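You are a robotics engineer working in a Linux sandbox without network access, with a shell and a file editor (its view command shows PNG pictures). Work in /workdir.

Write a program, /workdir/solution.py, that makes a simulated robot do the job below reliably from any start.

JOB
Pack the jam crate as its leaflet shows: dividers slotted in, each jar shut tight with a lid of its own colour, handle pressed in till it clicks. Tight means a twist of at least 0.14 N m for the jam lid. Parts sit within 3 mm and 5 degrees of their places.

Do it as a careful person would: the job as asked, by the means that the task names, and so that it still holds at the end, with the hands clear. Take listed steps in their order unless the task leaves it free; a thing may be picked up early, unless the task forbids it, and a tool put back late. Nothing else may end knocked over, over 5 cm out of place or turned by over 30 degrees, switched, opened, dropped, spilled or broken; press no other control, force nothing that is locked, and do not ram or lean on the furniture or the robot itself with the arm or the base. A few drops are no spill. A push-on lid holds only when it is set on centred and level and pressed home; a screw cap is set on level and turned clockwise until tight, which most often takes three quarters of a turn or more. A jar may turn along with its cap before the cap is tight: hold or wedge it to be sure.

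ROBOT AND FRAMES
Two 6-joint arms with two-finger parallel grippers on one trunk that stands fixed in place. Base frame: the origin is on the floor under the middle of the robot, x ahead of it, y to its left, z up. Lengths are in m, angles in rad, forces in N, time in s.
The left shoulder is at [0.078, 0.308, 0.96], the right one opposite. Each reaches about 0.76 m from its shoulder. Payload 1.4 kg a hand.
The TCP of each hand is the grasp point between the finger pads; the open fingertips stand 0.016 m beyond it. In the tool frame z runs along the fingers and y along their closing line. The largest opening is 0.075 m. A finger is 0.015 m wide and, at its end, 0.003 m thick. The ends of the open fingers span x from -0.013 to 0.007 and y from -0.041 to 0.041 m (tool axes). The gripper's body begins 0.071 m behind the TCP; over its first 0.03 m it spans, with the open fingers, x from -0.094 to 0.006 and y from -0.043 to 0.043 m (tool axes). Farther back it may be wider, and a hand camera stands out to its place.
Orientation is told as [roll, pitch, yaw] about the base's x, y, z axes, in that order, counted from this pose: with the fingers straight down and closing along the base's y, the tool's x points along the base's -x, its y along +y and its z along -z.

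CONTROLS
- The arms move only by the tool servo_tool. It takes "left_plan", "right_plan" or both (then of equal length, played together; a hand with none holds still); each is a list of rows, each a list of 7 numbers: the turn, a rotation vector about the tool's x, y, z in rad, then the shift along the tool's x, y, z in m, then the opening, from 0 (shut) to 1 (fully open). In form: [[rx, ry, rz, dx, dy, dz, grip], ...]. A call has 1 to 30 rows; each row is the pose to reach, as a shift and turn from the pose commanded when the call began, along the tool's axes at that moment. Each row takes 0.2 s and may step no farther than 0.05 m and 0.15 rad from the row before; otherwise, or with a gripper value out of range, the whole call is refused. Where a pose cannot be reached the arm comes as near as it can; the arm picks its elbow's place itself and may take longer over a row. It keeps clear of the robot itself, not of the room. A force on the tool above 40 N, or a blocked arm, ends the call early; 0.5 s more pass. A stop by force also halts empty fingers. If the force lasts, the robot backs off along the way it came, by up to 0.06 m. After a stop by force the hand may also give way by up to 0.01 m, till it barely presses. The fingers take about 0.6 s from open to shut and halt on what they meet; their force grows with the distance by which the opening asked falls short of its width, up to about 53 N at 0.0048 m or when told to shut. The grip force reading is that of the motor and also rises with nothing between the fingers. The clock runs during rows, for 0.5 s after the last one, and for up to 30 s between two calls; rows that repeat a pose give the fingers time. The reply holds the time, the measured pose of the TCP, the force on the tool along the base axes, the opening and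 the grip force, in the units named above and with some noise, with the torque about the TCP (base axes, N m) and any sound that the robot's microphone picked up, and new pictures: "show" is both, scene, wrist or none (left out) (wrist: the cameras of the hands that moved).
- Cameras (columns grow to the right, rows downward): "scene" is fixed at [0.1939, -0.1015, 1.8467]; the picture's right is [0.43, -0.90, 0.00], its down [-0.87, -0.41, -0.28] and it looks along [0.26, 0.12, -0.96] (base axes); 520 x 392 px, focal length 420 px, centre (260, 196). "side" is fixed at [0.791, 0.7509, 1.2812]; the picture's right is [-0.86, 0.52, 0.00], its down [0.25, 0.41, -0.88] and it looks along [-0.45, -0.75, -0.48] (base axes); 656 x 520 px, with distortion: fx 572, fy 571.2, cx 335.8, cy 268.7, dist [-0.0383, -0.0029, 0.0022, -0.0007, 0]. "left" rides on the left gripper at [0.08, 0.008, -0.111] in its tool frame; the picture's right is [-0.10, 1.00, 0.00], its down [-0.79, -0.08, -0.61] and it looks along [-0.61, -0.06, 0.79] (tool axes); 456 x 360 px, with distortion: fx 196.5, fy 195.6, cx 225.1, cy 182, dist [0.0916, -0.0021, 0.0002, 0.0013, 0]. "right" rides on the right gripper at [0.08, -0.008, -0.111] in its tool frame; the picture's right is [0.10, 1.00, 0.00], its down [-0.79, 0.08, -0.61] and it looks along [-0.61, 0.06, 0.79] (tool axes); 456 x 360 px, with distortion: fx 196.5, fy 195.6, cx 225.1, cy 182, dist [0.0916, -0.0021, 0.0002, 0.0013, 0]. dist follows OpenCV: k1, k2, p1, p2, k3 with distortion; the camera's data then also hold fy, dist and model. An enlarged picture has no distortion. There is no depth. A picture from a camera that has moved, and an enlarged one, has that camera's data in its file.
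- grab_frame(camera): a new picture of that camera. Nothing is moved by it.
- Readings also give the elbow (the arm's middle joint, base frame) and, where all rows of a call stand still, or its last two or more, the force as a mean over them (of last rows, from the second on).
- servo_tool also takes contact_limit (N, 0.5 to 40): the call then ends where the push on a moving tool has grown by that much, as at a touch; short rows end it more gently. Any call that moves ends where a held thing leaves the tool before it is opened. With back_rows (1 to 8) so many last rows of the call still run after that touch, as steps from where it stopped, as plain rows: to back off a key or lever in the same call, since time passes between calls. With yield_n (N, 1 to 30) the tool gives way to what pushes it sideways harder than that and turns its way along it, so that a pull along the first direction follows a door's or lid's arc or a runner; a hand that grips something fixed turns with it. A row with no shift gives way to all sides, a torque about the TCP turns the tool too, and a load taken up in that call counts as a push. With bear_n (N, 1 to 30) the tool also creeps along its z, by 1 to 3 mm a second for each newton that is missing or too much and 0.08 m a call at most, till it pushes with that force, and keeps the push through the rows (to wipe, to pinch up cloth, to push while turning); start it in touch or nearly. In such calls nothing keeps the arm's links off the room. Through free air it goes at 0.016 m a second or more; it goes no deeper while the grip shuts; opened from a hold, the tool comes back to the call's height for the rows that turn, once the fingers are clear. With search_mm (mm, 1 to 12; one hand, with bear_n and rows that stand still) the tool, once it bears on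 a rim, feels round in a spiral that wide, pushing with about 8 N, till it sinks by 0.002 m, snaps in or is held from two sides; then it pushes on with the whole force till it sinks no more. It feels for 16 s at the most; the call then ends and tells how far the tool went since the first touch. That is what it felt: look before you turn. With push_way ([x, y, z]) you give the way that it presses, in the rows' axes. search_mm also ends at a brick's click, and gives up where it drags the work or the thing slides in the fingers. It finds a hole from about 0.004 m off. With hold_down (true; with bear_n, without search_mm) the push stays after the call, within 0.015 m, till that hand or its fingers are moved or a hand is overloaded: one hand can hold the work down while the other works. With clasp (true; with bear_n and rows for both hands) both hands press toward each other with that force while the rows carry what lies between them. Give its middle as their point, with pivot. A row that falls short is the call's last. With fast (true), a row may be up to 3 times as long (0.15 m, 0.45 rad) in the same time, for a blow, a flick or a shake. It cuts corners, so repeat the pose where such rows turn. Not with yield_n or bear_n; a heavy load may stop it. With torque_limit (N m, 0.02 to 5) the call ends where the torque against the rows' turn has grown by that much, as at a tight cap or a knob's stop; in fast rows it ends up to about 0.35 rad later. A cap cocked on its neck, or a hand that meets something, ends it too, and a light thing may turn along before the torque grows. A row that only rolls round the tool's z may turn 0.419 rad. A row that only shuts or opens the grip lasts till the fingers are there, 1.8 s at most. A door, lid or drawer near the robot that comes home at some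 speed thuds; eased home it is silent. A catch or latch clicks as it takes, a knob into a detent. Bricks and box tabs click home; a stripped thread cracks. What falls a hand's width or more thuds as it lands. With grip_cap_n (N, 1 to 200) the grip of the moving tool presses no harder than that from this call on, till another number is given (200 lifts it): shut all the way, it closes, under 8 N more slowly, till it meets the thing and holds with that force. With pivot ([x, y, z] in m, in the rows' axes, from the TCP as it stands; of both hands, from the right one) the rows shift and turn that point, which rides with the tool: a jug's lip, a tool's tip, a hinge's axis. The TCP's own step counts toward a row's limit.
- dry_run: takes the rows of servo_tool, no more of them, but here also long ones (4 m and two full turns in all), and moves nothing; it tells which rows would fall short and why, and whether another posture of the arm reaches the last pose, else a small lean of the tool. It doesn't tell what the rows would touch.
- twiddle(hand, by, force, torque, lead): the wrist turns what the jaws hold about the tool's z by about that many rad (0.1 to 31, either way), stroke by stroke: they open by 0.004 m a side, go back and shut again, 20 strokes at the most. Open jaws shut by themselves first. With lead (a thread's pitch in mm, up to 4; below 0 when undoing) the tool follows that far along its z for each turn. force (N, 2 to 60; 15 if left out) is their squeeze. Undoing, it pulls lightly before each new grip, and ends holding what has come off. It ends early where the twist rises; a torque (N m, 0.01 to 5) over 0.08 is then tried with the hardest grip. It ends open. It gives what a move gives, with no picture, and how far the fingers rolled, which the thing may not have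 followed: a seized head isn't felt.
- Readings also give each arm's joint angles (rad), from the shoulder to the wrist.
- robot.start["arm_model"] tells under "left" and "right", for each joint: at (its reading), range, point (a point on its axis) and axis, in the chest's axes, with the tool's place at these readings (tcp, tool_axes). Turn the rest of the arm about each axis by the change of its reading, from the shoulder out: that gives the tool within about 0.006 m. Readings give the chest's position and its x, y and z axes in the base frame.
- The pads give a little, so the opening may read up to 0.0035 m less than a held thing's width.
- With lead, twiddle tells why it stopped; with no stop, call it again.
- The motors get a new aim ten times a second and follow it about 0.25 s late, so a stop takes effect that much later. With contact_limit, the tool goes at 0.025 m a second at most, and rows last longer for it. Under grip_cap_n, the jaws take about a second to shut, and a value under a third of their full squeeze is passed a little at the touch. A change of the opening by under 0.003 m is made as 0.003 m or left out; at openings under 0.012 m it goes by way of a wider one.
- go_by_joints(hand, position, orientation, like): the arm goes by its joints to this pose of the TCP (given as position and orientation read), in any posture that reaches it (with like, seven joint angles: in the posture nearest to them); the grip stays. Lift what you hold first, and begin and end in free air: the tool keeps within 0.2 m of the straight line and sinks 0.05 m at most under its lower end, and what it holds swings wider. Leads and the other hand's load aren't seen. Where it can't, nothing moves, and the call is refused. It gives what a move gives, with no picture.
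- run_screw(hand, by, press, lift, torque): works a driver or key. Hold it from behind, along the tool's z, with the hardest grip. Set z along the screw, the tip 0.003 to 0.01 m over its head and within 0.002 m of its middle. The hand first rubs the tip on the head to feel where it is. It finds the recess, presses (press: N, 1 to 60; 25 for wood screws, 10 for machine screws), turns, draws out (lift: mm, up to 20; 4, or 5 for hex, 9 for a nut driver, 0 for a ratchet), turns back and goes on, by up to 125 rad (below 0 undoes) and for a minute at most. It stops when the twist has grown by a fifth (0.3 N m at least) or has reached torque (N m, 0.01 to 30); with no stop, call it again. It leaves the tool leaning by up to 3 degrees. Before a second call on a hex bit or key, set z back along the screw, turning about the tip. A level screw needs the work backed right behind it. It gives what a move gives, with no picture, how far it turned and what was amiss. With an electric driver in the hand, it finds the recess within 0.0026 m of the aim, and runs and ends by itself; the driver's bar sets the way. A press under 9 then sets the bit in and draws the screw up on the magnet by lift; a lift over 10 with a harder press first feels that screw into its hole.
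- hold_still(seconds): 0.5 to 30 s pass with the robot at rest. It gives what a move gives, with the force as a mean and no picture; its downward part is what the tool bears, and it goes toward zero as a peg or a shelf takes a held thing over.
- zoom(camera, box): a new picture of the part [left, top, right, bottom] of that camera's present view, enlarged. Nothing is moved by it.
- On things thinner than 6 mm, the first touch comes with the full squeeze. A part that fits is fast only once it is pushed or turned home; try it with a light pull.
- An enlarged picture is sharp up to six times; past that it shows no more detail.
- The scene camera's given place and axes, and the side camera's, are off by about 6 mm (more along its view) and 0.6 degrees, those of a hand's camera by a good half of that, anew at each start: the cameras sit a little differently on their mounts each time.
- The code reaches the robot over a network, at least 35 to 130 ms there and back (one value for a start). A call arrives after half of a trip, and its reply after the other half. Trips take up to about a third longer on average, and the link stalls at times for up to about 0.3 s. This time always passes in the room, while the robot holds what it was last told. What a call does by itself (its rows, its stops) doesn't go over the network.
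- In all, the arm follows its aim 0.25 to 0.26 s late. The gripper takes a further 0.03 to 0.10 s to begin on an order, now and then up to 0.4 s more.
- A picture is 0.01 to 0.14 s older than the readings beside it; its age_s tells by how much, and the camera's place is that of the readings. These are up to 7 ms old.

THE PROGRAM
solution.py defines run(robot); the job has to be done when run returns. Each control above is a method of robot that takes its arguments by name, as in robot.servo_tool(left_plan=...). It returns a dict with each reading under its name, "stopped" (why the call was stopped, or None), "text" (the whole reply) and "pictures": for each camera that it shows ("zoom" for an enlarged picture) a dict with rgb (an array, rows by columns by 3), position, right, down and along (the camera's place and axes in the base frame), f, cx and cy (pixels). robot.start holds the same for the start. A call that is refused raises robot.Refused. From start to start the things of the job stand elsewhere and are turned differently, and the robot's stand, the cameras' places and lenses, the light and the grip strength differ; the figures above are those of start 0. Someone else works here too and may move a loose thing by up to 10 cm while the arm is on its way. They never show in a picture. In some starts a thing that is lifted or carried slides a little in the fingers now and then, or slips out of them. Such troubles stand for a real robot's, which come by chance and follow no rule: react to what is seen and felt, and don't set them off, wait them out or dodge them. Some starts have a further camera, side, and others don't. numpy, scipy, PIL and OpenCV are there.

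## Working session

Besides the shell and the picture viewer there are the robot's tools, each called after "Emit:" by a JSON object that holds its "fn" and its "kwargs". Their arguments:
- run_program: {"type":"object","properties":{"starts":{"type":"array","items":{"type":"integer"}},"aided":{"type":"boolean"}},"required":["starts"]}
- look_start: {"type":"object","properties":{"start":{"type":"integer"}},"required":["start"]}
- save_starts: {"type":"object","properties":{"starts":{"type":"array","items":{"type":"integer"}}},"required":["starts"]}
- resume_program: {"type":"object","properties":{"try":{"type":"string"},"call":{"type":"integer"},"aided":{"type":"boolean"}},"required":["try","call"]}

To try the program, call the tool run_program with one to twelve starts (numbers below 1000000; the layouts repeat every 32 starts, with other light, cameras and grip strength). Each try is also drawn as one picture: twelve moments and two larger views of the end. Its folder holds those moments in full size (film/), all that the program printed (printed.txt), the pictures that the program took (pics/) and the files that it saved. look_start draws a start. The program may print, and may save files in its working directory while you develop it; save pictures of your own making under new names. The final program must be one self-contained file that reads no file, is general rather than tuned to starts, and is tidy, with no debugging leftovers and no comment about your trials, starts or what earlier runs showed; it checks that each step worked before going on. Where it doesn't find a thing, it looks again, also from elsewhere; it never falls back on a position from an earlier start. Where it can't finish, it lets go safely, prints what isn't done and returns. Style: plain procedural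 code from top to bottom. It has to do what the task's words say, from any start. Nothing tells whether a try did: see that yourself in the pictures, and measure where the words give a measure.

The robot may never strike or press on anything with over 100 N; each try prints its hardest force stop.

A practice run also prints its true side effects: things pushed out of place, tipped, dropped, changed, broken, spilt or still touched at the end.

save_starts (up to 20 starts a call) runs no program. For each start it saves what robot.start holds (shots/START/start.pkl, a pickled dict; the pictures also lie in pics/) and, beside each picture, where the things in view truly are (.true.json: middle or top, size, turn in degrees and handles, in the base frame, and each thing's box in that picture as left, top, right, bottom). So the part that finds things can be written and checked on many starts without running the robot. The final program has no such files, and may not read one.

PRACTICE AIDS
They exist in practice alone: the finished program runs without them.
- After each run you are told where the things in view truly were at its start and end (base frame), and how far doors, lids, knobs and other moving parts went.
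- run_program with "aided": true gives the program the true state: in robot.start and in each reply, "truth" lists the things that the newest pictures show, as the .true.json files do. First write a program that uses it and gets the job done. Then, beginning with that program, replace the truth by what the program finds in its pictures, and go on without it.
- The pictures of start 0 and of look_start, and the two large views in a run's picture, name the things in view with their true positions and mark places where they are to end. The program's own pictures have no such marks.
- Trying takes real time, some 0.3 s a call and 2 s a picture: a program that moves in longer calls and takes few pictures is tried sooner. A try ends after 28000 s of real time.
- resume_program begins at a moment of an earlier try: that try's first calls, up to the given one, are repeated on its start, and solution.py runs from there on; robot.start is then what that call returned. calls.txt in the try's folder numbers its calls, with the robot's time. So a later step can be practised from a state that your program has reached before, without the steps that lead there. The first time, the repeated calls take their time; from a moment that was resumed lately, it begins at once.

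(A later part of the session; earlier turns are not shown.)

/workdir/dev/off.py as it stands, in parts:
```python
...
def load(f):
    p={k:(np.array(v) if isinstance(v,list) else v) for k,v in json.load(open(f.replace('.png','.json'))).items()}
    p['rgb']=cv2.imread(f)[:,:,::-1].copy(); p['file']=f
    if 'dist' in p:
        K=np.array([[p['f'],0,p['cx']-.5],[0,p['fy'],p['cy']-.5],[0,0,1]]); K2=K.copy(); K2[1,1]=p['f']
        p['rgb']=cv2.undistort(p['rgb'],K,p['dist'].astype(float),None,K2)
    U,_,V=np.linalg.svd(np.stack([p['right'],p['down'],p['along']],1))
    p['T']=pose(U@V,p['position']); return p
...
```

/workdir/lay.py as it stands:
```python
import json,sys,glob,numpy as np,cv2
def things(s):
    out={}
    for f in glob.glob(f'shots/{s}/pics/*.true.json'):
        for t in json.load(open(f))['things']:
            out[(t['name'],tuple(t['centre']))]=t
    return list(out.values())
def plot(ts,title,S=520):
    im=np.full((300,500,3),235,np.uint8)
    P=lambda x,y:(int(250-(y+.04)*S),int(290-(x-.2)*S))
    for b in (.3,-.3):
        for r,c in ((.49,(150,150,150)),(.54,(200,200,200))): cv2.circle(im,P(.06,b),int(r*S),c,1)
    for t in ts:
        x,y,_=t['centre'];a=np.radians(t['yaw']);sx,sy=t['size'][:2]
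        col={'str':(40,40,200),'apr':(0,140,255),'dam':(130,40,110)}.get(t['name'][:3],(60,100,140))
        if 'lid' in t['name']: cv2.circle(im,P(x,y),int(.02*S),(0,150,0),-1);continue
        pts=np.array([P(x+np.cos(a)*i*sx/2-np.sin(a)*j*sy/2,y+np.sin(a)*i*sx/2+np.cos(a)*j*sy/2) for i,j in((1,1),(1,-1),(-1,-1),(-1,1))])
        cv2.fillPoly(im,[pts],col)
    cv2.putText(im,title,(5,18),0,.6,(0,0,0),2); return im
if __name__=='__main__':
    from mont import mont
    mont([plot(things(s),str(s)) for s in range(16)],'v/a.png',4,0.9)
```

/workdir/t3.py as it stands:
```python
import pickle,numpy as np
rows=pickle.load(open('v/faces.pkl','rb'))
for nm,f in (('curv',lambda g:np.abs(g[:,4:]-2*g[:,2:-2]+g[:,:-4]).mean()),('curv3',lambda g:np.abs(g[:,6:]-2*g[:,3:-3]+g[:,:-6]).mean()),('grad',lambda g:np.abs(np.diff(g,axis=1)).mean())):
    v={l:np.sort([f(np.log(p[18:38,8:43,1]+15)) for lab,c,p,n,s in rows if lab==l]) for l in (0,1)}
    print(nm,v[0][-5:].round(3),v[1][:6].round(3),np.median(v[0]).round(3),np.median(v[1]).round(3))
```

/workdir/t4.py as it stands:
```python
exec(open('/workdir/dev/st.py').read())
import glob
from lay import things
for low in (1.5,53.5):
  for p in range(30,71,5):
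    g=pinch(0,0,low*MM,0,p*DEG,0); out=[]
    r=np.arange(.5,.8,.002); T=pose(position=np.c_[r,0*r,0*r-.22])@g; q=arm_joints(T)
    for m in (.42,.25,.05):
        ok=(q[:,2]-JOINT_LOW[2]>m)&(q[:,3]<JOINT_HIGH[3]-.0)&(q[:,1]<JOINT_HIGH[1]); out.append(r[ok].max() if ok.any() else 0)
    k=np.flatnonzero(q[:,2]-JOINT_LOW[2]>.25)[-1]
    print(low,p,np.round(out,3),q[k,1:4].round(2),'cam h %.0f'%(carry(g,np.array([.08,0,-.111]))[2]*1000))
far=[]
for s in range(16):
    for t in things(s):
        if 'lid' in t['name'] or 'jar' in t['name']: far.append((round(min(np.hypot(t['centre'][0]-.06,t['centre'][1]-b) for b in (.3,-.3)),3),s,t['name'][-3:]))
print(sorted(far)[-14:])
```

```bash
cd /workdir && cat dev/trace.py dev/e14.py dev/plans.sh dev/st.py dev/refit.py; cat dev/mock.py; ls runs | tail -30; cat /tmp/t4.py
```

```text
import pickle, os, time, sys, json
LOG = open('trace.txt', 'w'); NCALL = [0]; FITS = []
np.set_printoptions(precision=1, suppress=True, linewidth=200)
def say(*a):
    print('[%d %.0fs]' % (NCALL[0], readings.get('t', 0)), *a, file=LOG, flush=True)
def tw(T):
    t = to_twist(T); return np.r_[t[:3] / DEG, t[3:] / MM]
class Traced:
    def __init__(s, robot):
        s.robot = robot; s.start = robot.start; s.Refused = robot.Refused
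    def __getattr__(s, name):
        f = getattr(s.robot, name)
        def g(**k):
            r = f(**k); NCALL[0] += 1
            opts = {a: b for a, b in k.items() if not a.endswith('plan')}
            if r.get('truth'): notes['truth'] = {**notes.get('truth', {}), NCALL[0]: r['truth']}
            extra = [l for l in r['text'].splitlines() if not l.startswith(('left', 'right', 'chest', 't:', 'stops so far', 'truth'))] if name != 'zoom' and name != 'grab_frame' else []
            if name != 'zoom' and (opts or extra or r.get('stopped')):
                h = k.get('hand') or ('left' if 'left_plan' in k else 'right')
                say('   call', name, opts, 'F', r.get(h + '_wrist_force'), 'M', r.get(h + '_wrist_torque'), 'w', r.get(h + '_grip_width'), str(r.get('stopped'))[:75], [e[:200] for e in extra if not r.get('stopped') or r['stopped'][:30] not in e])
            return r
        return g
_fit_view, _fit_model = fit_view, fit_model
LAST = {}; DRY = {}
def fit_model(view, model, placed, cov, others):
    out = _fit_model(view, model, placed, cov, others)
    LAST.setdefault('first', (placed, cov)); LAST.update(placed=placed @ from_twist(out[0]), others=others, model=model, info=out[1])
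    return out
def fit_view(view, name, least):
    LAST.clear(); q = _fit_view(view, name, least)
    if least == np.inf or (q < least and DRY.get("n") == NCALL[0] and not DRY.get("wide")):
        DRY.update(n=NCALL[0], wide=least != np.inf, q=q); return q
    i, cue, w = visible_edges(view, LAST['model'], LAST['placed'], LAST['others'])
    im = cv2.resize(view['image'][:, :, ::-1].clip(0, 255).astype(np.uint8), None, fx=1.5, fy=1.5, interpolation=cv2.INTER_CUBIC)
    for u, c in zip(project(view, carry(LAST['placed'], LAST['model']['point'][i])), cue.any(1)):
        cv2.circle(im, (int(((u[0] + .5) * 1.5 - .5) * 16), int(((u[1] + .5) * 1.5 - .5) * 16)), 14, (0, 255, 0) if c else (255, 0, 255), -1, cv2.LINE_AA, 4)
    cv2.putText(im, '%d %s %.2f' % (NCALL[0], name, q), (4, 18), 0, .6, (0, 255, 255), 2)
    cv2.imwrite('raw%04d.jpg' % NCALL[0], view['image'][:, :, ::-1].clip(0, 255).astype(np.uint8), [cv2.IMWRITE_JPEG_QUALITY, 96])
    cv2.imwrite('fit%04d.jpg' % NCALL[0], im, [cv2.IMWRITE_JPEG_QUALITY, 80])
    d = inverse(LAST['first'][0]) @ LAST['placed']
    say('fit', view['camera'][:5], name, 'q %.2f' % q, 'n', len(i), 'moved', tw(d), 'other %.2f' % DRY['q'] if DRY.get('n') == NCALL[0] else '', '' if q >= least else 'REJECTED')
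    FITS.append(dict(n=NCALL[0], name=name, camera=view['camera'], q=q, placed=LAST['placed'], info=LAST['info'], first=LAST['first'], f=view['f'], centre=view['centre'],
                     read={h: frames[h + ' joints']['read'] for h in HANDS}, width={h: readings[h + '_grip_width'] for h in HANDS}, parent=frames[name]['parent'],
                     others={o: place(o, view['camera']) for o in [*models, *HANDS] if o != name}, racked=list(notes['racked']), slotted=dict(notes['slotted'])))
    return q
def checkpoint():
    pickle.dump((frames, list(models), {k: v for k, v in notes.items()}, covariance, NCALL[0]), open('state%04d.pkl' % NCALL[0], 'wb')); say('checkpoint'); pickle.dump(FITS, open('fits.pkl', 'wb')) 
def restore(robot, path):
    f, m, n, c, k = pickle.load(open(path, 'rb')); frames.update(f); notes.update(n); covariance[:] = c; NCALL[0] = k
    for name in m: models[name] = build_model(name)
    if 'left_position' in robot.start: note(robot.start)
def snap(robot, camera, points, tag):
    p = take_view(robot, camera, np.array(points))
    if p is not None: cv2.imwrite('snap%04d_%s.jpg' % (NCALL[0], tag), p['image'][:, :, ::-1].clip(0, 255).astype(np.uint8))
def truth_of(name):
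    t = notes['truth'][max(notes['truth'])]; c = place(name)[:2, 3]
    key = {'jar': 'jar', 'lid': 'lid', 'crate': 'crate'}[kind_of(name)]
    t = [x for x in t if key in x['name'] and (key == 'lid' or 'lid' not in x['name'])]
    return min(t, key=lambda x: np.linalg.norm(np.array(x['centre'][:2]) - c))['yaw'] if t else None
def square_up(robot, hand, lid, jar):
    y0 = None
    for k in range(10):
        ok = measure(robot, hand, "crate", NUDGE)
        y = np.array([yaw_of(read_tool(readings, hand)), yaw_of(place(hand, 'crate'))]) / DEG
        y0 = y if y0 is None else y0
        print(jar, k, 'read/est', wrap(y - y0, 360), 'truth jar lid crate', truth_of(jar), truth_of(lid), truth_of('crate'), 'Mz', readings[hand + '_wrist_torque'][2], ok)
        swivel(robot, hand, lid, 1.5 * DEG if k else 3 * DEG)
def run(robot):
    robot = Traced(robot)
    import pickle
    set_up_frames(pickle.load(open('/workdir/shots/9/start.pkl', 'rb')))
    restore(robot, '/workdir/runs/021_start9/state0453.pkl')
    for k in range(3):
        carry_out(robot, next_plan())
#!/bin/bash
# compact plan list of a trace
awk '/PLAN/{for(i=1;i<=NF;i++) if($i=="->"){n=$4" "substr($5,1,1)$6; sub(/->/,"",n); to=$(i+1)} ; for(i=1;i<=NF;i++){ if($i=="cost"){c=$(i+1);h=substr($(i-1),1,1)} if($i=="pitch")p=$(i+1)}; printf "%s%s %s%s/%s, ", n, (to=="None"?"*":""), h, c, p} /SETBACK|DROPPED|LOST|MISSING|SLIPPED|no route/{$1="";$2=""; printf "<%s >", $0} END{print ""}' $1 | sed 's/ d1/1/g;s/ d2/2/g;s/long d/long/g;s/SETBACK/SB/g;s/ False//g;s/crate -[A-Za-z]*/CRATE/g;s/handle -crate/handle/g;s/jar /J/g;s/lid /L/g'
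import sys; sys.path.insert(0,'/workdir'); sys.path.insert(0,'/workdir/dev')
import pickle, build, numpy as np
np.set_printoptions(precision=3, suppress=True, linewidth=200)
exec(compile(build.core(),'core','exec'))
def tw(T):
    t = to_twist(T); return np.r_[t[:3] / DEG, t[3:] / MM]
def load_state(path):
    f, m, n, c, k = pickle.load(open(path, 'rb'))
    for t in (frames,models,notes): t.clear()
    frames.update(f); notes.update(n); covariance[:] = c
    for name in m: models[name] = build_model(name)
    for h in HANDS: readings[h+'_grip_width']=notes[h+' opening']
import json
def load_view(path,camera='scene'):
    j=json.load(open(path+'.json')); im=cv2.imread(path+'.png')[:,:,::-1]
    return {"camera":camera+" camera","image":cv2.GaussianBlur(np.asarray(im,np.float32),(0,0),0.7),"f":j['f'],"centre":np.array([j['cx'],j['cy']])-0.5}
def say(*a): pass
"""offline refit helpers: F=fits(run); refit(run,f,extra_cov,more_others)"""
from st import *
def fits(run): return pickle.load(open(f'/workdir/runs/{run}/fits.pkl','rb'))
def view_for(run,f):
    im=cv2.imread(f'/workdir/runs/{run}/raw{f["n"]:04d}.jpg')[:,:,::-1].astype(np.float32)
    return dict(camera=f['camera'],image=np.ascontiguousarray(im),f=f['f'],centre=f['centre'])
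def mod(f,name):
    notes.update(racked=f['racked'],slotted=f['slotted'])
    return assemble(finger_solids(f['width'][name])) if name in HANDS else build_model(name)
def refit(run,f,extra=np.zeros(6),more=(),out=None,model=None):
    v=view_for(run,f); placed,cov=f['first']; m=model or mod(f,f['name'])
    others=[(mod(f,o),p) for o,p in f['others'].items()]+list(more)
    t,info,q=fit_model(v,m,placed,cov+2*np.diag(np.square(extra)),others)
    if out:
        P=placed@from_twist(t); i,cue,w=visible_edges(v,m,P,others); im=cv2.resize(v['image'][:,:,::-1].astype(np.uint8),None,fx=1.5,fy=1.5,interpolation=cv2.INTER_CUBIC)
        for u,c in zip(project(v,carry(P,m['point'][i])),cue.any(1)): cv2.circle(im,(int(((u[0]+.5)*1.5-.5)*16),int(((u[1]+.5)*1.5-.5)*16)),14,(0,255,0) if c else (255,0,255),-1,cv2.LINE_AA,4)
        cv2.imwrite(out,im)
    return np.r_[t[:3]/DEG,t[3:]/MM].round(1),round(q,2)
"""Offline kinematic stand-in: python3 dev/mock.py devfile starts..."""
import sys,os,time,pickle,traceback; sys.path.insert(0,'/workdir'); os.chdir('/workdir')
import build, numpy as np, cv2
from lay import things
def make(start,files):
    S={}
    src=build.core()+''.join('\n\n'+open('/workdir/dev/'+f).read() for f in files)
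    open('/tmp/mocksrc.py','w').write(src)
    st=pickle.load(open(f'/workdir/shots/{start}/start.pkl','rb')); ts=things(start)
    os.makedirs(f'/tmp/mock{start}',exist_ok=True); os.chdir(f'/tmp/mock{start}')
    exec(compile(src,'/tmp/mocksrc.py','exec'),S); os.chdir('/workdir')
    g=type('G',(),{'__getattr__':lambda s,k:S[k]})()
    class R:
        Refused=RuntimeError
        def __init__(s):
            s.start=st; s.T={h:g.read_tool(st,h) for h in g.HANDS}; s.w={h:.075 for h in g.HANDS}; s.t=0; s.turned={}
        def reply(s,stopped=None):
            s.n=getattr(s,'n',0)+1
            r={'t':s.t,'stopped':stopped,'text':'heard: snap' if s.n%7==0 and g.riding_on('right')==['handle'] else '','pictures':{}}
            for h in g.HANDS:
                r.update({h+'_position':s.T[h][:3,3].tolist(),h+'_orientation':g.Rotation.from_matrix(s.T[h][:3,:3]@g.FINGERS_DOWN).as_euler('xyz').tolist(),h+'_grip_width':s.w[h],h+'_grasp_force':0,h+'_wrist_force':[0,0,0],h+'_wrist_torque':[0,0,.5*(s.n%37==0)]})
            return r
        def servo_tool(s,left_plan=None,right_plan=None,**k):
            for h,rows in (('left',left_plan),('right',right_plan)):
                if rows is None: continue
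                rows=np.array(rows); assert 1<=len(rows)<=30 and (0<=rows[:,6]).all() and (rows[:,6]<=1).all()
                P=np.r_[[np.eye(4)],g.from_twist(rows[:,:6])]; d=g.to_twist(np.linalg.inv(P[:-1])@P[1:])
                assert np.linalg.norm(d[:,:3],axis=1).max()<=.15 and np.linalg.norm(d[:,3:],axis=1).max()<=.05,'row too long'
                old=s.T[h]; s.T[h]=s.T[h]@P[-1]; s.t+=.5+.2*len(rows); w=rows[-1,6]*.075
                q=g.arm_joints(g.inverse(g.ARM_FOOT[h])@old@P); m=np.minimum(q-g.JOINT_LOW,g.JOINT_HIGH-q).min(0)
                if m.min()<0: print('   LIMIT',h,m.round(2))
                held=g.riding_on(h)
                for n in held:
                    W=s.T[h]@g.place(n,h); rest=g.TABLE_Z; c=g.inverse(g.place('crate'))@W
                    if n in g.RACK_PLACES: rest+=.006*(abs(c[0,3])>.09 or abs(c[1,3])>.06)
                    if n!='crate' and abs(c[0,3])<.09 and abs(c[1,3])<.06: rest+={'lid':g.FLOOR_Z+g.LID_SEAT[2,3],'handle':.012}.get(g.kind_of(n),g.FLOOR_Z)
                    s.T[h]=g.shift(z=max(0,rest-W[2,3]))@s.T[h]
                if w<.003:
                    near=min((n for n in g.models if n!='rack'),key=lambda n:np.linalg.norm(g.carry(g.place(n),g.models[n]['point'])-g.carry(s.T[h],g.PAD),axis=1).min()+.003*(n=='crate')-.008*n.startswith('lid'))
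                    w=g.WIDTHS[g.kind_of(held[0] if held else near)]-.0005
                s.w[h]=w
            return s.reply()
    def find(robot,view):
        col={'str':'red','apr':'orange','dam':'purple'}; cnt={}; k=0; found={}
        for t in ts:
            T=g.upright((*t['centre'][:2],g.TABLE_Z),np.radians(t['yaw']))
            if 'crate' in t['name']: found['crate']=T
            elif 'long' in t['name']: found['rack']=T
            elif 'jar' in t['name']: c=col[t['name'][:3]]; cnt[c]=cnt.get(c,0)+1; found[f'jar {c} {cnt[c]}']=T
            elif 'lid' in t['name']: found[f"lid {list(g.JAMS)[k%3]} {1+k//3}"]=T; k+=1
        for n,T in found.items():
            if n not in g.frames: g.models[n]=g.build_model(n); g.set_frame(n,None,T,g.spread(.1,1,1,.1))
        xs=[T[0,3] for T in found.values()]; mid=found['rack'][0,3]-.056; ry=found['rack'][1,3]
        g.notes['mat']=np.array([[mid-.188,ry-.10],[mid+.188,.43]])
        g.notes['room']=g.distance_to(g.on_mat(g.SPOTS,0)&(g.SPOTS[...,1]>ry+.585)); g.notes['labels'].update({n:2 for n in g.JARS})
    no=lambda *a,**k:True
    S.update(find_in_view=find,measure=no,recognise=no,view_of=no,take_view=no,undisturbed=no,find_mat=no,map_strangers=no,push_down=lambda r,h,f:g.stand(r,h),MOCK=True)
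    return S,R()
if __name__=='__main__':
    for s in sys.argv[2:]:
        t=time.time(); S,r=make(int(s),['trace.py',*[f for f in sys.argv[1].split(',') if f!='-']]); os.chdir(f'/tmp/mock{s}')
        try: S['run'](r)
        except Exception: print(traceback.format_exc()[-900:])
        os.chdir('/workdir'); print('start',s,'sim %.0f s'%r.t,'real %.0f s'%(time.time()-t))
017_start34
017_start35
017_start37
017_start38
017_start39
017_start40
017_start44
018_start0
018_start1
018_start4
018_start9
019_start4
020_start4
021_start1
021_start2
021_start4
021_start9
022_start9
023_start10
023_start11
023_start12
023_start13
023_start14
023_start15
023_start3
023_start34
023_start5
023_start6
023_start7
023_start8
import pickle,numpy as np
np.set_printoptions(precision=2,suppress=True,linewidth=200)
D=pickle.load(open('/tmp/col.pkl','rb'))
def feats(d):
    c=d['top'].reshape(-1,3); r,g,b=np.median(c,0)
    a=d['all'].reshape(-1,3); sat=np.ptp(a,axis=1); R,G,B=np.median(a[sat>=np.percentile(sat,70)],0)
    return [r/b,(g-b)/max(r-b,1),R/B,np.degrees(np.arctan2(G-B,R-G))]
for kind in('jar','lid'):
  for col in('red','orange','purple'):
    for cam in('s','lr'):
        X=np.array([feats(d) for d in D if d['name'].startswith(kind+' '+col) and d['cam'] in cam]); print(kind,col,cam,len(X),*[np.percentile(x,[0,5,50,95,100]) for x in X.T])
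```

```bash
cd /workdir && python3 /tmp/t4.py; cat /tmp/t3.py
```

```text
jar red s 73 [1.17 1.28 1.47 1.75 2.52] [-0.39 -0.08  0.01  0.12  0.13] [1.18 1.31 1.5  1.77 2.58] [-14.57  -4.36   0.5    7.01   7.16]
jar red lr 111 [0.98 1.11 1.63 3.94 5.38] [-3.24 -0.13  0.04  0.29  1.  ] [1.21 1.33 2.08 4.04 5.32] [-11.76  -2.57   2.64   8.71  18.07]
jar orange s 78 [1.2  1.38 1.71 2.45 4.73] [0.34 0.35 0.44 0.63 0.71] [1.25 1.49 1.75 2.49 4.8 ] [27.15 28.77 36.31 46.88 53.83]
jar orange lr 105 [1.03 1.09 1.58 6.01 7.29] [0.02 0.28 0.39 0.68 1.08] [1.41 1.62 2.77 5.96 9.28] [23.6  26.14 30.9  41.41 45.71]
jar purple s 83 [0.87 0.95 1.   1.05 1.06] [-23.41 -13.79  -5.54  -1.3   -1.02] [0.87 0.95 1.01 1.05 1.07] [-104.78  -74.24  -42.25  -30.08   32.18]
jar purple lr 122 [0.71 0.91 1.04 1.25 1.34] [-30.1  -12.75  -0.54   1.31   6.97] [0.71 0.91 1.1  1.27 1.52] [-173.75 -125.79   35.94  154.29  179.5 ]
lid red s 125 [1.12 1.23 1.43 1.66 1.73] [-0.43 -0.04  0.04  0.12  0.12] [1.39 1.6  1.99 3.11 4.01] [-7.92 -1.34  0.82  4.12  4.71]
lid red lr 92 [1.02 1.18 1.4  1.93 1.96] [-0.35 -0.14  0.02  0.19  0.82] [1.16 1.39 1.79 4.15 4.93] [-9.18 -4.2   0.6   6.09 12.65]
lid orange s 121 [1.12 1.13 1.39 1.65 1.78] [0.54 0.62 0.77 0.89 1.26] [1.32 1.33 1.71 2.95 3.13] [43.42 46.67 59.33 68.11 77.53]
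lid orange lr 107 [1.02 1.22 1.55 2.26 2.44] [0.46 0.48 0.55 0.93 1.06] [ 1.28  1.59  2.2   6.96 11.3 ] [35.34 36.79 44.45 61.25 83.09]
lid purple s 110 [0.86 0.88 0.92 0.95 0.96] [-59.37 -50.81 -43.59 -38.26 -17.42] [0.73 0.78 0.83 0.85 0.89] [-70.83 -66.28 -62.53 -58.5  -57.43]
lid purple lr 94 [0.81 0.84 0.94 1.02 1.08] [-58.59 -46.57 -29.86  -3.51  -0.8 ] [0.73 0.75 0.85 0.97 1.07] [-80.2  -75.11 -63.21 -49.54  81.42]
import sys,glob; sys.path.insert(0,'/workdir/dev')
from refit import *
D=[]
for r in sorted(glob.glob('/workdir/runs/02[13]_start*')):
    run=r.split('/')[-1]
    for f in fits(run):
        if kind_of(f['name']) in('jar','lid') and f['parent'] is None and f['q']>0.4 and (f['camera'][0]=='s' or np.linalg.norm(f['placed'][:3,3])>.15):
            v=view_for(run,f); P=f['placed']@shift(1.5*MM,-1*MM)
            def S(radii,hs): 
                pts=np.array([np.insert(circle(a*MM),2,h*MM,axis=1) for a in radii for h in hs]); return sample(v['image'],project(v,carry(P,pts)))
            lid=kind_of(f['name'])=='lid'
            D.append(dict(run=run,n=f['n'],name=f['name'],cam=f['camera'][0],top=S((2,4,6,8,10),(14 if lid else 58,)),all=S((4,7,10,13,16),(2,8,14) if lid else (30,44,58))))
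pickle.dump(D,open('/tmp/col.pkl','wb')); print(len(D))
```

```bash
cd /workdir && cat > /tmp/t5.py <<'E'
import pickle,numpy as np
np.set_printoptions(precision=2,suppress=True,linewidth=200)
D=pickle.load(open('/tmp/col.pkl','rb'))
def feats(d):
    a=d['all'].reshape(-1,3); sat=np.ptp(a,axis=1); R,G,B=np.median(a[sat>=np.percentile(sat,70)],0)
    return [R-B,(R+60)/(B+60),R-min(G,B)]
for kind in('jar','lid'):
  for col in('red','orange','purple'):
    for cam in('s','lr'):
        X=np.array([feats(d) for d in D if d['name'].startswith(kind+' '+col) and d['cam'] in cam]); print(kind,col,cam,len(X),*[np.percentile(x,[0,2,50,98,100]) for x in X.T])
E
python3 /tmp/t5.py
```

```text
jar red s 73 [ 34.13  49.81  68.57  85.56 123.45] [1.14 1.21 1.34 1.53 1.89] [ 46.12  54.34  69.77  85.56 130.95]
jar red lr 111 [ 29.56  34.54  74.16 138.28 150.99] [1.15 1.21 1.53 2.33 2.54] [ 29.56  36.42  74.46 143.64 156.23]
jar orange s 78 [ 49.86  67.98 107.24 164.68 173.29] [1.19 1.29 1.53 2.55 2.59] [ 49.86  67.98 107.24 164.68 173.29]
jar orange lr 105 [ 57.94  63.03 112.99 203.9  210.81] [1.29 1.41 1.87 3.06 3.47] [ 57.94  63.03 112.99 203.9  210.81]
jar purple s 83 [-30.09 -13.18   0.92   7.42   7.96] [0.9  0.94 1.   1.04 1.04] [-6.28  0.07  8.   20.22 20.47]
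jar purple lr 122 [-41.   -24.52   7.85  40.82  52.27] [0.79 0.9  1.06 1.23 1.33] [-20.27 -14.9   12.82  40.82  52.27]
lid red s 125 [ 66.53  86.15 116.42 148.92 153.28] [1.29 1.4  1.64 2.26 2.3 ] [ 77.28  88.53 116.42 148.92 153.28]
lid red lr 92 [ 21.97  45.29  84.91 174.45 184.86] [1.11 1.2  1.52 2.47 2.61] [ 26.2   47.29  84.91 174.45 184.86]
lid orange s 121 [ 58.16  58.83 101.64 164.76 167.45] [1.24 1.24 1.5  2.16 2.21] [ 58.16  58.83 101.64 164.76 167.45]
lid orange lr 107 [ 55.31  64.89 115.21 198.24 202.99] [1.22 1.34 1.72 3.12 3.23] [ 55.31  64.89 115.21 198.24 202.99]
lid purple s 110 [-51.85 -48.17 -33.68 -26.01 -22.48] [0.8  0.82 0.87 0.89 0.91] [23.91 26.71 35.48 49.35 49.45]
lid purple lr 94 [-47.72 -44.2  -22.86  -1.04  12.14] [0.8  0.81 0.89 1.   1.05] [ 6.    9.52 23.59 48.17 48.8 ]
```

```bash
cd /workdir && grep -n "DROPPED\|MISSING\|SETBACK\|checkpoint\|PLAN" runs/023_start13/trace.txt | sed -n 1,60p | cut -c1-160; ls runs/023_start13/pics | sed -n 95,130p | tr '\n' ' '; ls runs/023_start13 | grep -v "jpg$" | tr '\n' ' '
```

```text
45:[40 48s] checkpoint
46:[40 48s] PLAN lid purple 2 -> None right cost 5.0 pitch 10 [366. -22.]
67:[71 76s] checkpoint
68:[71 76s] PLAN lid orange 1 -> None right cost 5.0 pitch 10 [ 360. -154.]
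70:[73 80s] SETBACK 1 False
89:[92 86s] checkpoint
90:[92 86s] PLAN lid orange 1 -> None right cost 5.0 pitch 10 [ 360. -154.]
110:[120 116s] checkpoint
111:[120 116s] PLAN jar red 1 -> None left cost 5.9 pitch 15 [453.  41.]
132:[154 152s] checkpoint
133:[154 152s] PLAN jar purple 2 -> None left cost 8.6 pitch 25 [456. 188.]
144:[172 170s] SETBACK 2 False
145:[172 170s] DROPPED jar purple 2
174:[199 183s] MISSING ['jar purple 2']
185:[206 187s] MISSING ['jar purple 2']
195:[215 197s] MISSING ['jar purple 2']
203:[221 201s] MISSING ['jar purple 2']
219:[234 201s] checkpoint
220:[234 201s] PLAN crate -> None right cost 2.0 pitch 20 [ 611.5 -116.6]
235:[263 231s] checkpoint
236:[263 231s] PLAN crate -> None right cost 1.2 pitch 15 [ 473.  -114.4]
252:[291 257s] checkpoint
253:[291 257s] PLAN short divider 1 -> crate right cost 2.1 pitch 15 [-28.5   0. ]
277:[329 289s] SETBACK 3 False
305:[357 304s] MISSING ['jar purple 2']
321:[368 308s] MISSING ['jar purple 2']
329:[376 318s] MISSING ['jar purple 2']
339:[383 322s] MISSING ['jar purple 2']
356:[396 322s] checkpoint
357:[396 322s] PLAN short divider 1 -> crate right cost 0.9 pitch 10 [-28.5   0. ]
380:[432 359s] checkpoint
381:[432 359s] PLAN short divider 2 -> crate right cost 2.1 pitch 15 [28.5  0. ]
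405:[469 391s] checkpoint
406:[469 391s] PLAN long divider -> crate right cost 3.6 pitch 16 [0. 0.]
440:[517 434s] SETBACK 4 False
469:[545 449s] MISSING ['jar purple 2']
483:[554 453s] MISSING ['jar purple 2']
491:[562 464s] MISSING ['jar purple 2']
499:[568 467s] MISSING ['jar purple 2']
516:[581 467s] checkpoint
517:[581 467s] PLAN long divider -> crate right cost 0.9 pitch 10 [0. 0.]
544:[627 513s] checkpoint
545:[627 513s] PLAN jar red 2 -> crate right cost 0.2 pitch 15 [-57.   28.7]
567:[664 549s] checkpoint
568:[664 549s] PLAN jar red 1 -> crate left cost 0.7 pitch 20 [-57.  -28.7]
593:[701 588s] checkpoint
594:[701 588s] PLAN jar orange 1 -> crate right cost 2.8 pitch 30 [ 0.  28.7]
617:[739 631s] checkpoint
618:[739 631s] PLAN jar orange 2 -> crate left cost 2.8 pitch 30 [  0.  -28.7]
629:[756 654s] SETBACK 5 False
630:[756 654s] DROPPED jar orange 2
657:[780 667s] MISSING ['jar purple 2']
674:[791 671s] MISSING ['jar purple 2']
681:[799 682s] MISSING ['jar purple 2']
693:[807 686s] MISSING ['jar purple 2']
708:[819 686s] checkpoint
709:[819 686s] PLAN jar orange 2 -> crate left cost 2.8 pitch 30 [  0.  -28.7]
735:[857 721s] checkpoint
736:[857 721s] PLAN jar purple 1 -> None left cost 5.0 pitch 10 [372.  59.]
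757:[888 755s] checkpoint
098_zoom.json 098_zoom.png 099_zoom.json 099_zoom.png 1000_zoom.json 1000_zoom.png 1001_zoom.json 1001_zoom.png 1002_zoom.json 1002_zoom.png 1003_zoom.json 1003_zoom.png 1004_zoom.json 1004_zoom.png 1005_zoom.json 1005_zoom.png 1006_zoom.json 1006_zoom.png 1007_zoom.json 1007_zoom.png 1008_zoom.json 1008_zoom.png 1009_zoom.json 1009_zoom.png 100_zoom.json 100_zoom.png 1011_zoom.json 1011_zoom.png 1012_zoom.json 1012_zoom.png 1013_zoom.json 1013_zoom.png 1014_zoom.json 1014_zoom.png 1015_zoom.json 1015_zoom.png calls.txt film film.png fits.pkl pics printed.txt solution.py state0040.pkl state0071.pkl state0092.pkl state0120.pkl state0154.pkl state0234.pkl state0263.pkl state0291.pkl state0396.pkl state0432.pkl state0469.pkl state0581.pkl state0627.pkl state0664.pkl state0701.pkl state0739.pkl state0819.pkl state0857.pkl state0888.pkl state1014.pkl state1171.pkl state1373.pkl trace.txt 
```

```bash
cd /workdir && sed -n 145,204p runs/023_start13/trace.txt | cut -c1-130 | tail -42; sed -n 170,222p runs/023_start13/calls.txt | cut -c1-100 | awk 'NR%1==0' | grep -n "zoom" | head -60 | cut -c1-110
```

```text
[190 175s] pattern 0.09 0.058
[191 175s] pattern 0.19 0.058
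[191 175s] fit scene jar purple 2 q 0.14 n 220 moved [ -0.   -0.3 -11.6   0.7  -1.2   4.9]  REJECTED
[192 175s] pattern 0.02 0.058
[193 175s] pattern 0.01 0.058
[194 175s] pattern 0.01 0.058
[195 175s] pattern 0.01 0.058
[196 175s] pattern 0.08 0.058
[197 175s] pattern 0.27 0.058
[198 175s] pattern 0.05 0.058
[198 175s] fit scene jar purple 2 q 0.10 n 205 moved [-0.2  0.1  1.5 -0.8 -1.6  2. ]  REJECTED
[199 183s] MISSING ['jar purple 2']
[201 183s] pattern 0.14 0.058
[201 183s] fit right jar purple 2 q 0.17 n 194 moved [  0.6  -0.2 -13.8  -1.8   8.5   0.6]  REJECTED
[202 183s] pattern 0.00 0.058
[202 183s] fit right jar purple 2 q 0.00 n 6 moved [0. 0. 0. 0. 0. 0.]  REJECTED
[203 183s] pattern 0.00 0.058
[203 183s] fit right jar purple 2 q 0.00 n 30 moved [0. 0. 0. 0. 0. 0.]  REJECTED
[204 183s] pattern 0.00 0.058
[204 183s] fit right jar purple 2 q 0.00 n 84 moved [0. 0. 0. 0. 0. 0.]  REJECTED
[205 183s] pattern 0.34 0.058
[205 183s] fit right jar purple 2 q 0.26 n 152 moved [ -1.    0.9  -1.   -6.1   9.8 -13.6]  REJECTED
[206 187s] MISSING ['jar purple 2']
[208 187s] pattern 0.12 0.058
[208 187s] fit right jar purple 2 q 0.14 n 194 moved [ -0.2   0.  -15.3   2.4   3.5   0.5]  REJECTED
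[209 187s] pattern 0.01 0.058
[210 187s] pattern 0.01 0.058
[211 187s] pattern 0.13 0.058
[211 187s] fit right jar purple 2 q 0.10 n 194 moved [-0.  -0.6 15.9  1.2 -1.2  8.6]  REJECTED
[212 187s] pattern 0.09 0.058
[213 187s] pattern 0.00 0.058
[213 187s] fit right jar purple 2 q 0.00 n 36 moved [0. 0. 0. 0. 0. 0.]  REJECTED
[215 197s] MISSING ['jar purple 2']
[217 197s] pattern 0.20 0.058
[217 197s] fit left  jar purple 2 q 0.09 n 98 moved [ 0.1  0.2  8.9 -2.5 -1.2  1. ]  REJECTED
[218 197s] pattern 0.19 0.058
[218 197s] fit left  jar purple 2 q 0.24 n 177 moved [  0.2   0.4  14.8 -10.8   3.9  -1. ]  REJECTED
[219 197s] pattern 0.54 0.058
[220 197s] pattern 0.00 0.058
[220 197s] fit left  jar purple 2 q 0.18 n 50 moved [-0.2  0.1 -0.5 -5.3 -1.8 -2.4]  REJECTED
[221 201s] MISSING ['jar purple 2']
[223 201s] pattern 0.06 0.058
2:171 167.3 s zoom
5:174 175.2 s zoom
6:175 175.6 s zoom
7:176 176.0 s zoom
8:177 176.2 s zoom
9:178 176.4 s zoom
10:179 176.6 s zoom
11:180 176.8 s zoom
12:181 177.1 s zoom
13:182 177.2 s zoom
14:183 177.3 s zoom
15:184 177.5 s zoom
16:185 177.7 s zoom
17:186 177.8 s zoom
18:187 178.0 s zoom
19:188 178.5 s zoom
20:189 178.7 s zoom
21:190 178.7 s zoom
22:191 178.8 s zoom
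23:192 178.9 s zoom
24:193 179.0 s zoom
25:194 179.1 s zoom
26:195 179.1 s zoom
27:196 179.2 s zoom
28:197 179.2 s zoom
29:198 179.3 s zoom
31:200 183.3 s zoom
32:201 183.7 s zoom
33:202 183.9 s zoom
34:203 184.0 s zoom
35:204 184.1 s zoom
36:205 184.2 s zoom
38:207 186.8 s zoom
39:208 187.2 s zoom
40:209 187.3 s zoom
41:210 187.4 s zoom
42:211 187.5 s zoom
43:212 187.7 s zoom
44:213 187.7 s zoom
47:216 197.4 s zoom
48:217 197.8 s zoom
49:218 197.9 s zoom
50:219 198.1 s zoom
51:220 198.2 s zoom
53:222 200.7 s zoom
```

```bash
cd /workdir && cat mont.py; R=runs/023_start13; python3 - <<'E'
import json,glob,numpy as np
for n in list(range(186,224)):
    p=f'/workdir/runs/023_start13/pics/{n:03d}_zoom.json'
    try: j=json.load(open(p))
    except: continue
    d=np.array([.524,.014,.765])-j['position']; u=d@j['right']/(d@j['along'])*j['f']+j['cx']; v=d@j['down']/(d@j['along'])*j['f']+j['cy']
    print(n,round(j['f']),round(u),round(v),np.round(j['position'],2),end=' | ')
E
```

```text
import sys, cv2, numpy as np
def mont(files, out, cols=2, scale=1.0, label=True):
    ims=[cv2.imread(f) if isinstance(f,str) else f for f in files]
    h=max(i.shape[0] for i in ims); w=max(i.shape[1] for i in ims)
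    rows=(len(ims)+cols-1)//cols
    M=np.zeros((rows*h,cols*w,3),np.uint8)
    for k,i in enumerate(ims):
        r,c=divmod(k,cols); M[r*h:r*h+i.shape[0],c*w:c*w+i.shape[1]]=i
        if label and isinstance(files[k],str):
            cv2.putText(M,'/'.join(files[k].split('/')[-3:]).replace('/pics','').replace('.png',''),(c*w+2,r*h+12),0,0.4,(0,255,255),1)
    if scale!=1: M=cv2.resize(M,None,fx=scale,fy=scale,interpolation=cv2.INTER_AREA if scale<1 else cv2.INTER_CUBIC)
    cv2.imwrite(out,M)
if __name__=='__main__':
    mont(sys.argv[4:],sys.argv[1],int(sys.argv[2]),float(sys.argv[3]))
190 516 594 85 [0.39 0.01 0.88] | 195 484 517 73 [0.38 0.01 0.91] | 199 1833 221 392 [0.24 0.06 1.85] | 200 1573 -87 529 [0.24 0.06 1.85] | 201 2550 402 -63 [0.24 0.06 1.85] | 202 2534 544 185 [0.24 0.06 1.85] | 203 2534 238 31 [0.24 0.06 1.85] | 204 2534 182 -147 [0.24 0.06 1.85] | 205 2550 564 -356 [0.24 0.06 1.85] | 206 2534 -374 328 [0.24 0.06 1.85] | 207 2573 -9 -71 [0.24 0.06 1.85] | 208 2550 -542 391 [0.24 0.06 1.85] | 209 2573 -263 91 [0.24 0.06 1.85] | 210 2573 383 -331 [0.24 0.06 1.85] | 211 2550 -153 -9 [0.24 0.06 1.85] | 212 447 211 204 [0.24 0.06 1.85] | 213 2550 283 182 [0.24 0.06 1.85] | 214 2550 881 -344 [0.24 0.06 1.85] | 215 2550 976 -410 [0.24 0.06 1.85] | 216 2534 722 -468 [0.24 0.06 1.85] | 217 2534 989 31 [0.24 0.06 1.85] | 218 2534 891 -136 [0.24 0.06 1.85] | 219 2573 1070 -258 [0.24 0.06 1.85] | 220 2534 1156 -76 [0.24 0.06 1.85] | 221 2534 877 -575 [0.24 0.06 1.85] | 222 2550 -273 911 [0.24 0.06 1.85] | 223 2534 1183 132 [0.24 0.06 1.85] | 
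```

```bash
cd /workdir && R=runs/023_start13/pics; python3 - <<'E'
import json,glob,numpy as np
for n in list(range(223,252)):
    p=f'/workdir/runs/023_start13/pics/{n:03d}_zoom.json'
    try: j=json.load(open(p))
    except: continue
    d=np.array([.524,.014,.765])-j['position']; u=d@j['right']/(d@j['along'])*j['f']+j['cx']; v=d@j['down']/(d@j['along'])*j['f']+j['cy']
    if 0<u<456 and 0<v<360: print(n,round(j['f']),round(u),round(v),np.round(j['position'],2),end=' | ')
E
python3 mont.py v/m.png 2 1 $R/212_zoom.png $R/213_zoom.png $R/226_zoom.png $R/233_zoom.png
```

```text
226 209 376 142 [ 0.38 -0.28  1.06] | 227 1028 217 153 [ 0.38 -0.28  1.06] | 233 209 256 112 [ 0.39 -0.14  1.05] | 234 921 203 136 [ 0.39 -0.14  1.05] | 243 209 214 96 [0.38 0.12 1.05] | 245 1014 191 129 [0.38 0.12 1.05] | 249 209 90 132 [0.38 0.26 1.06] | 
```

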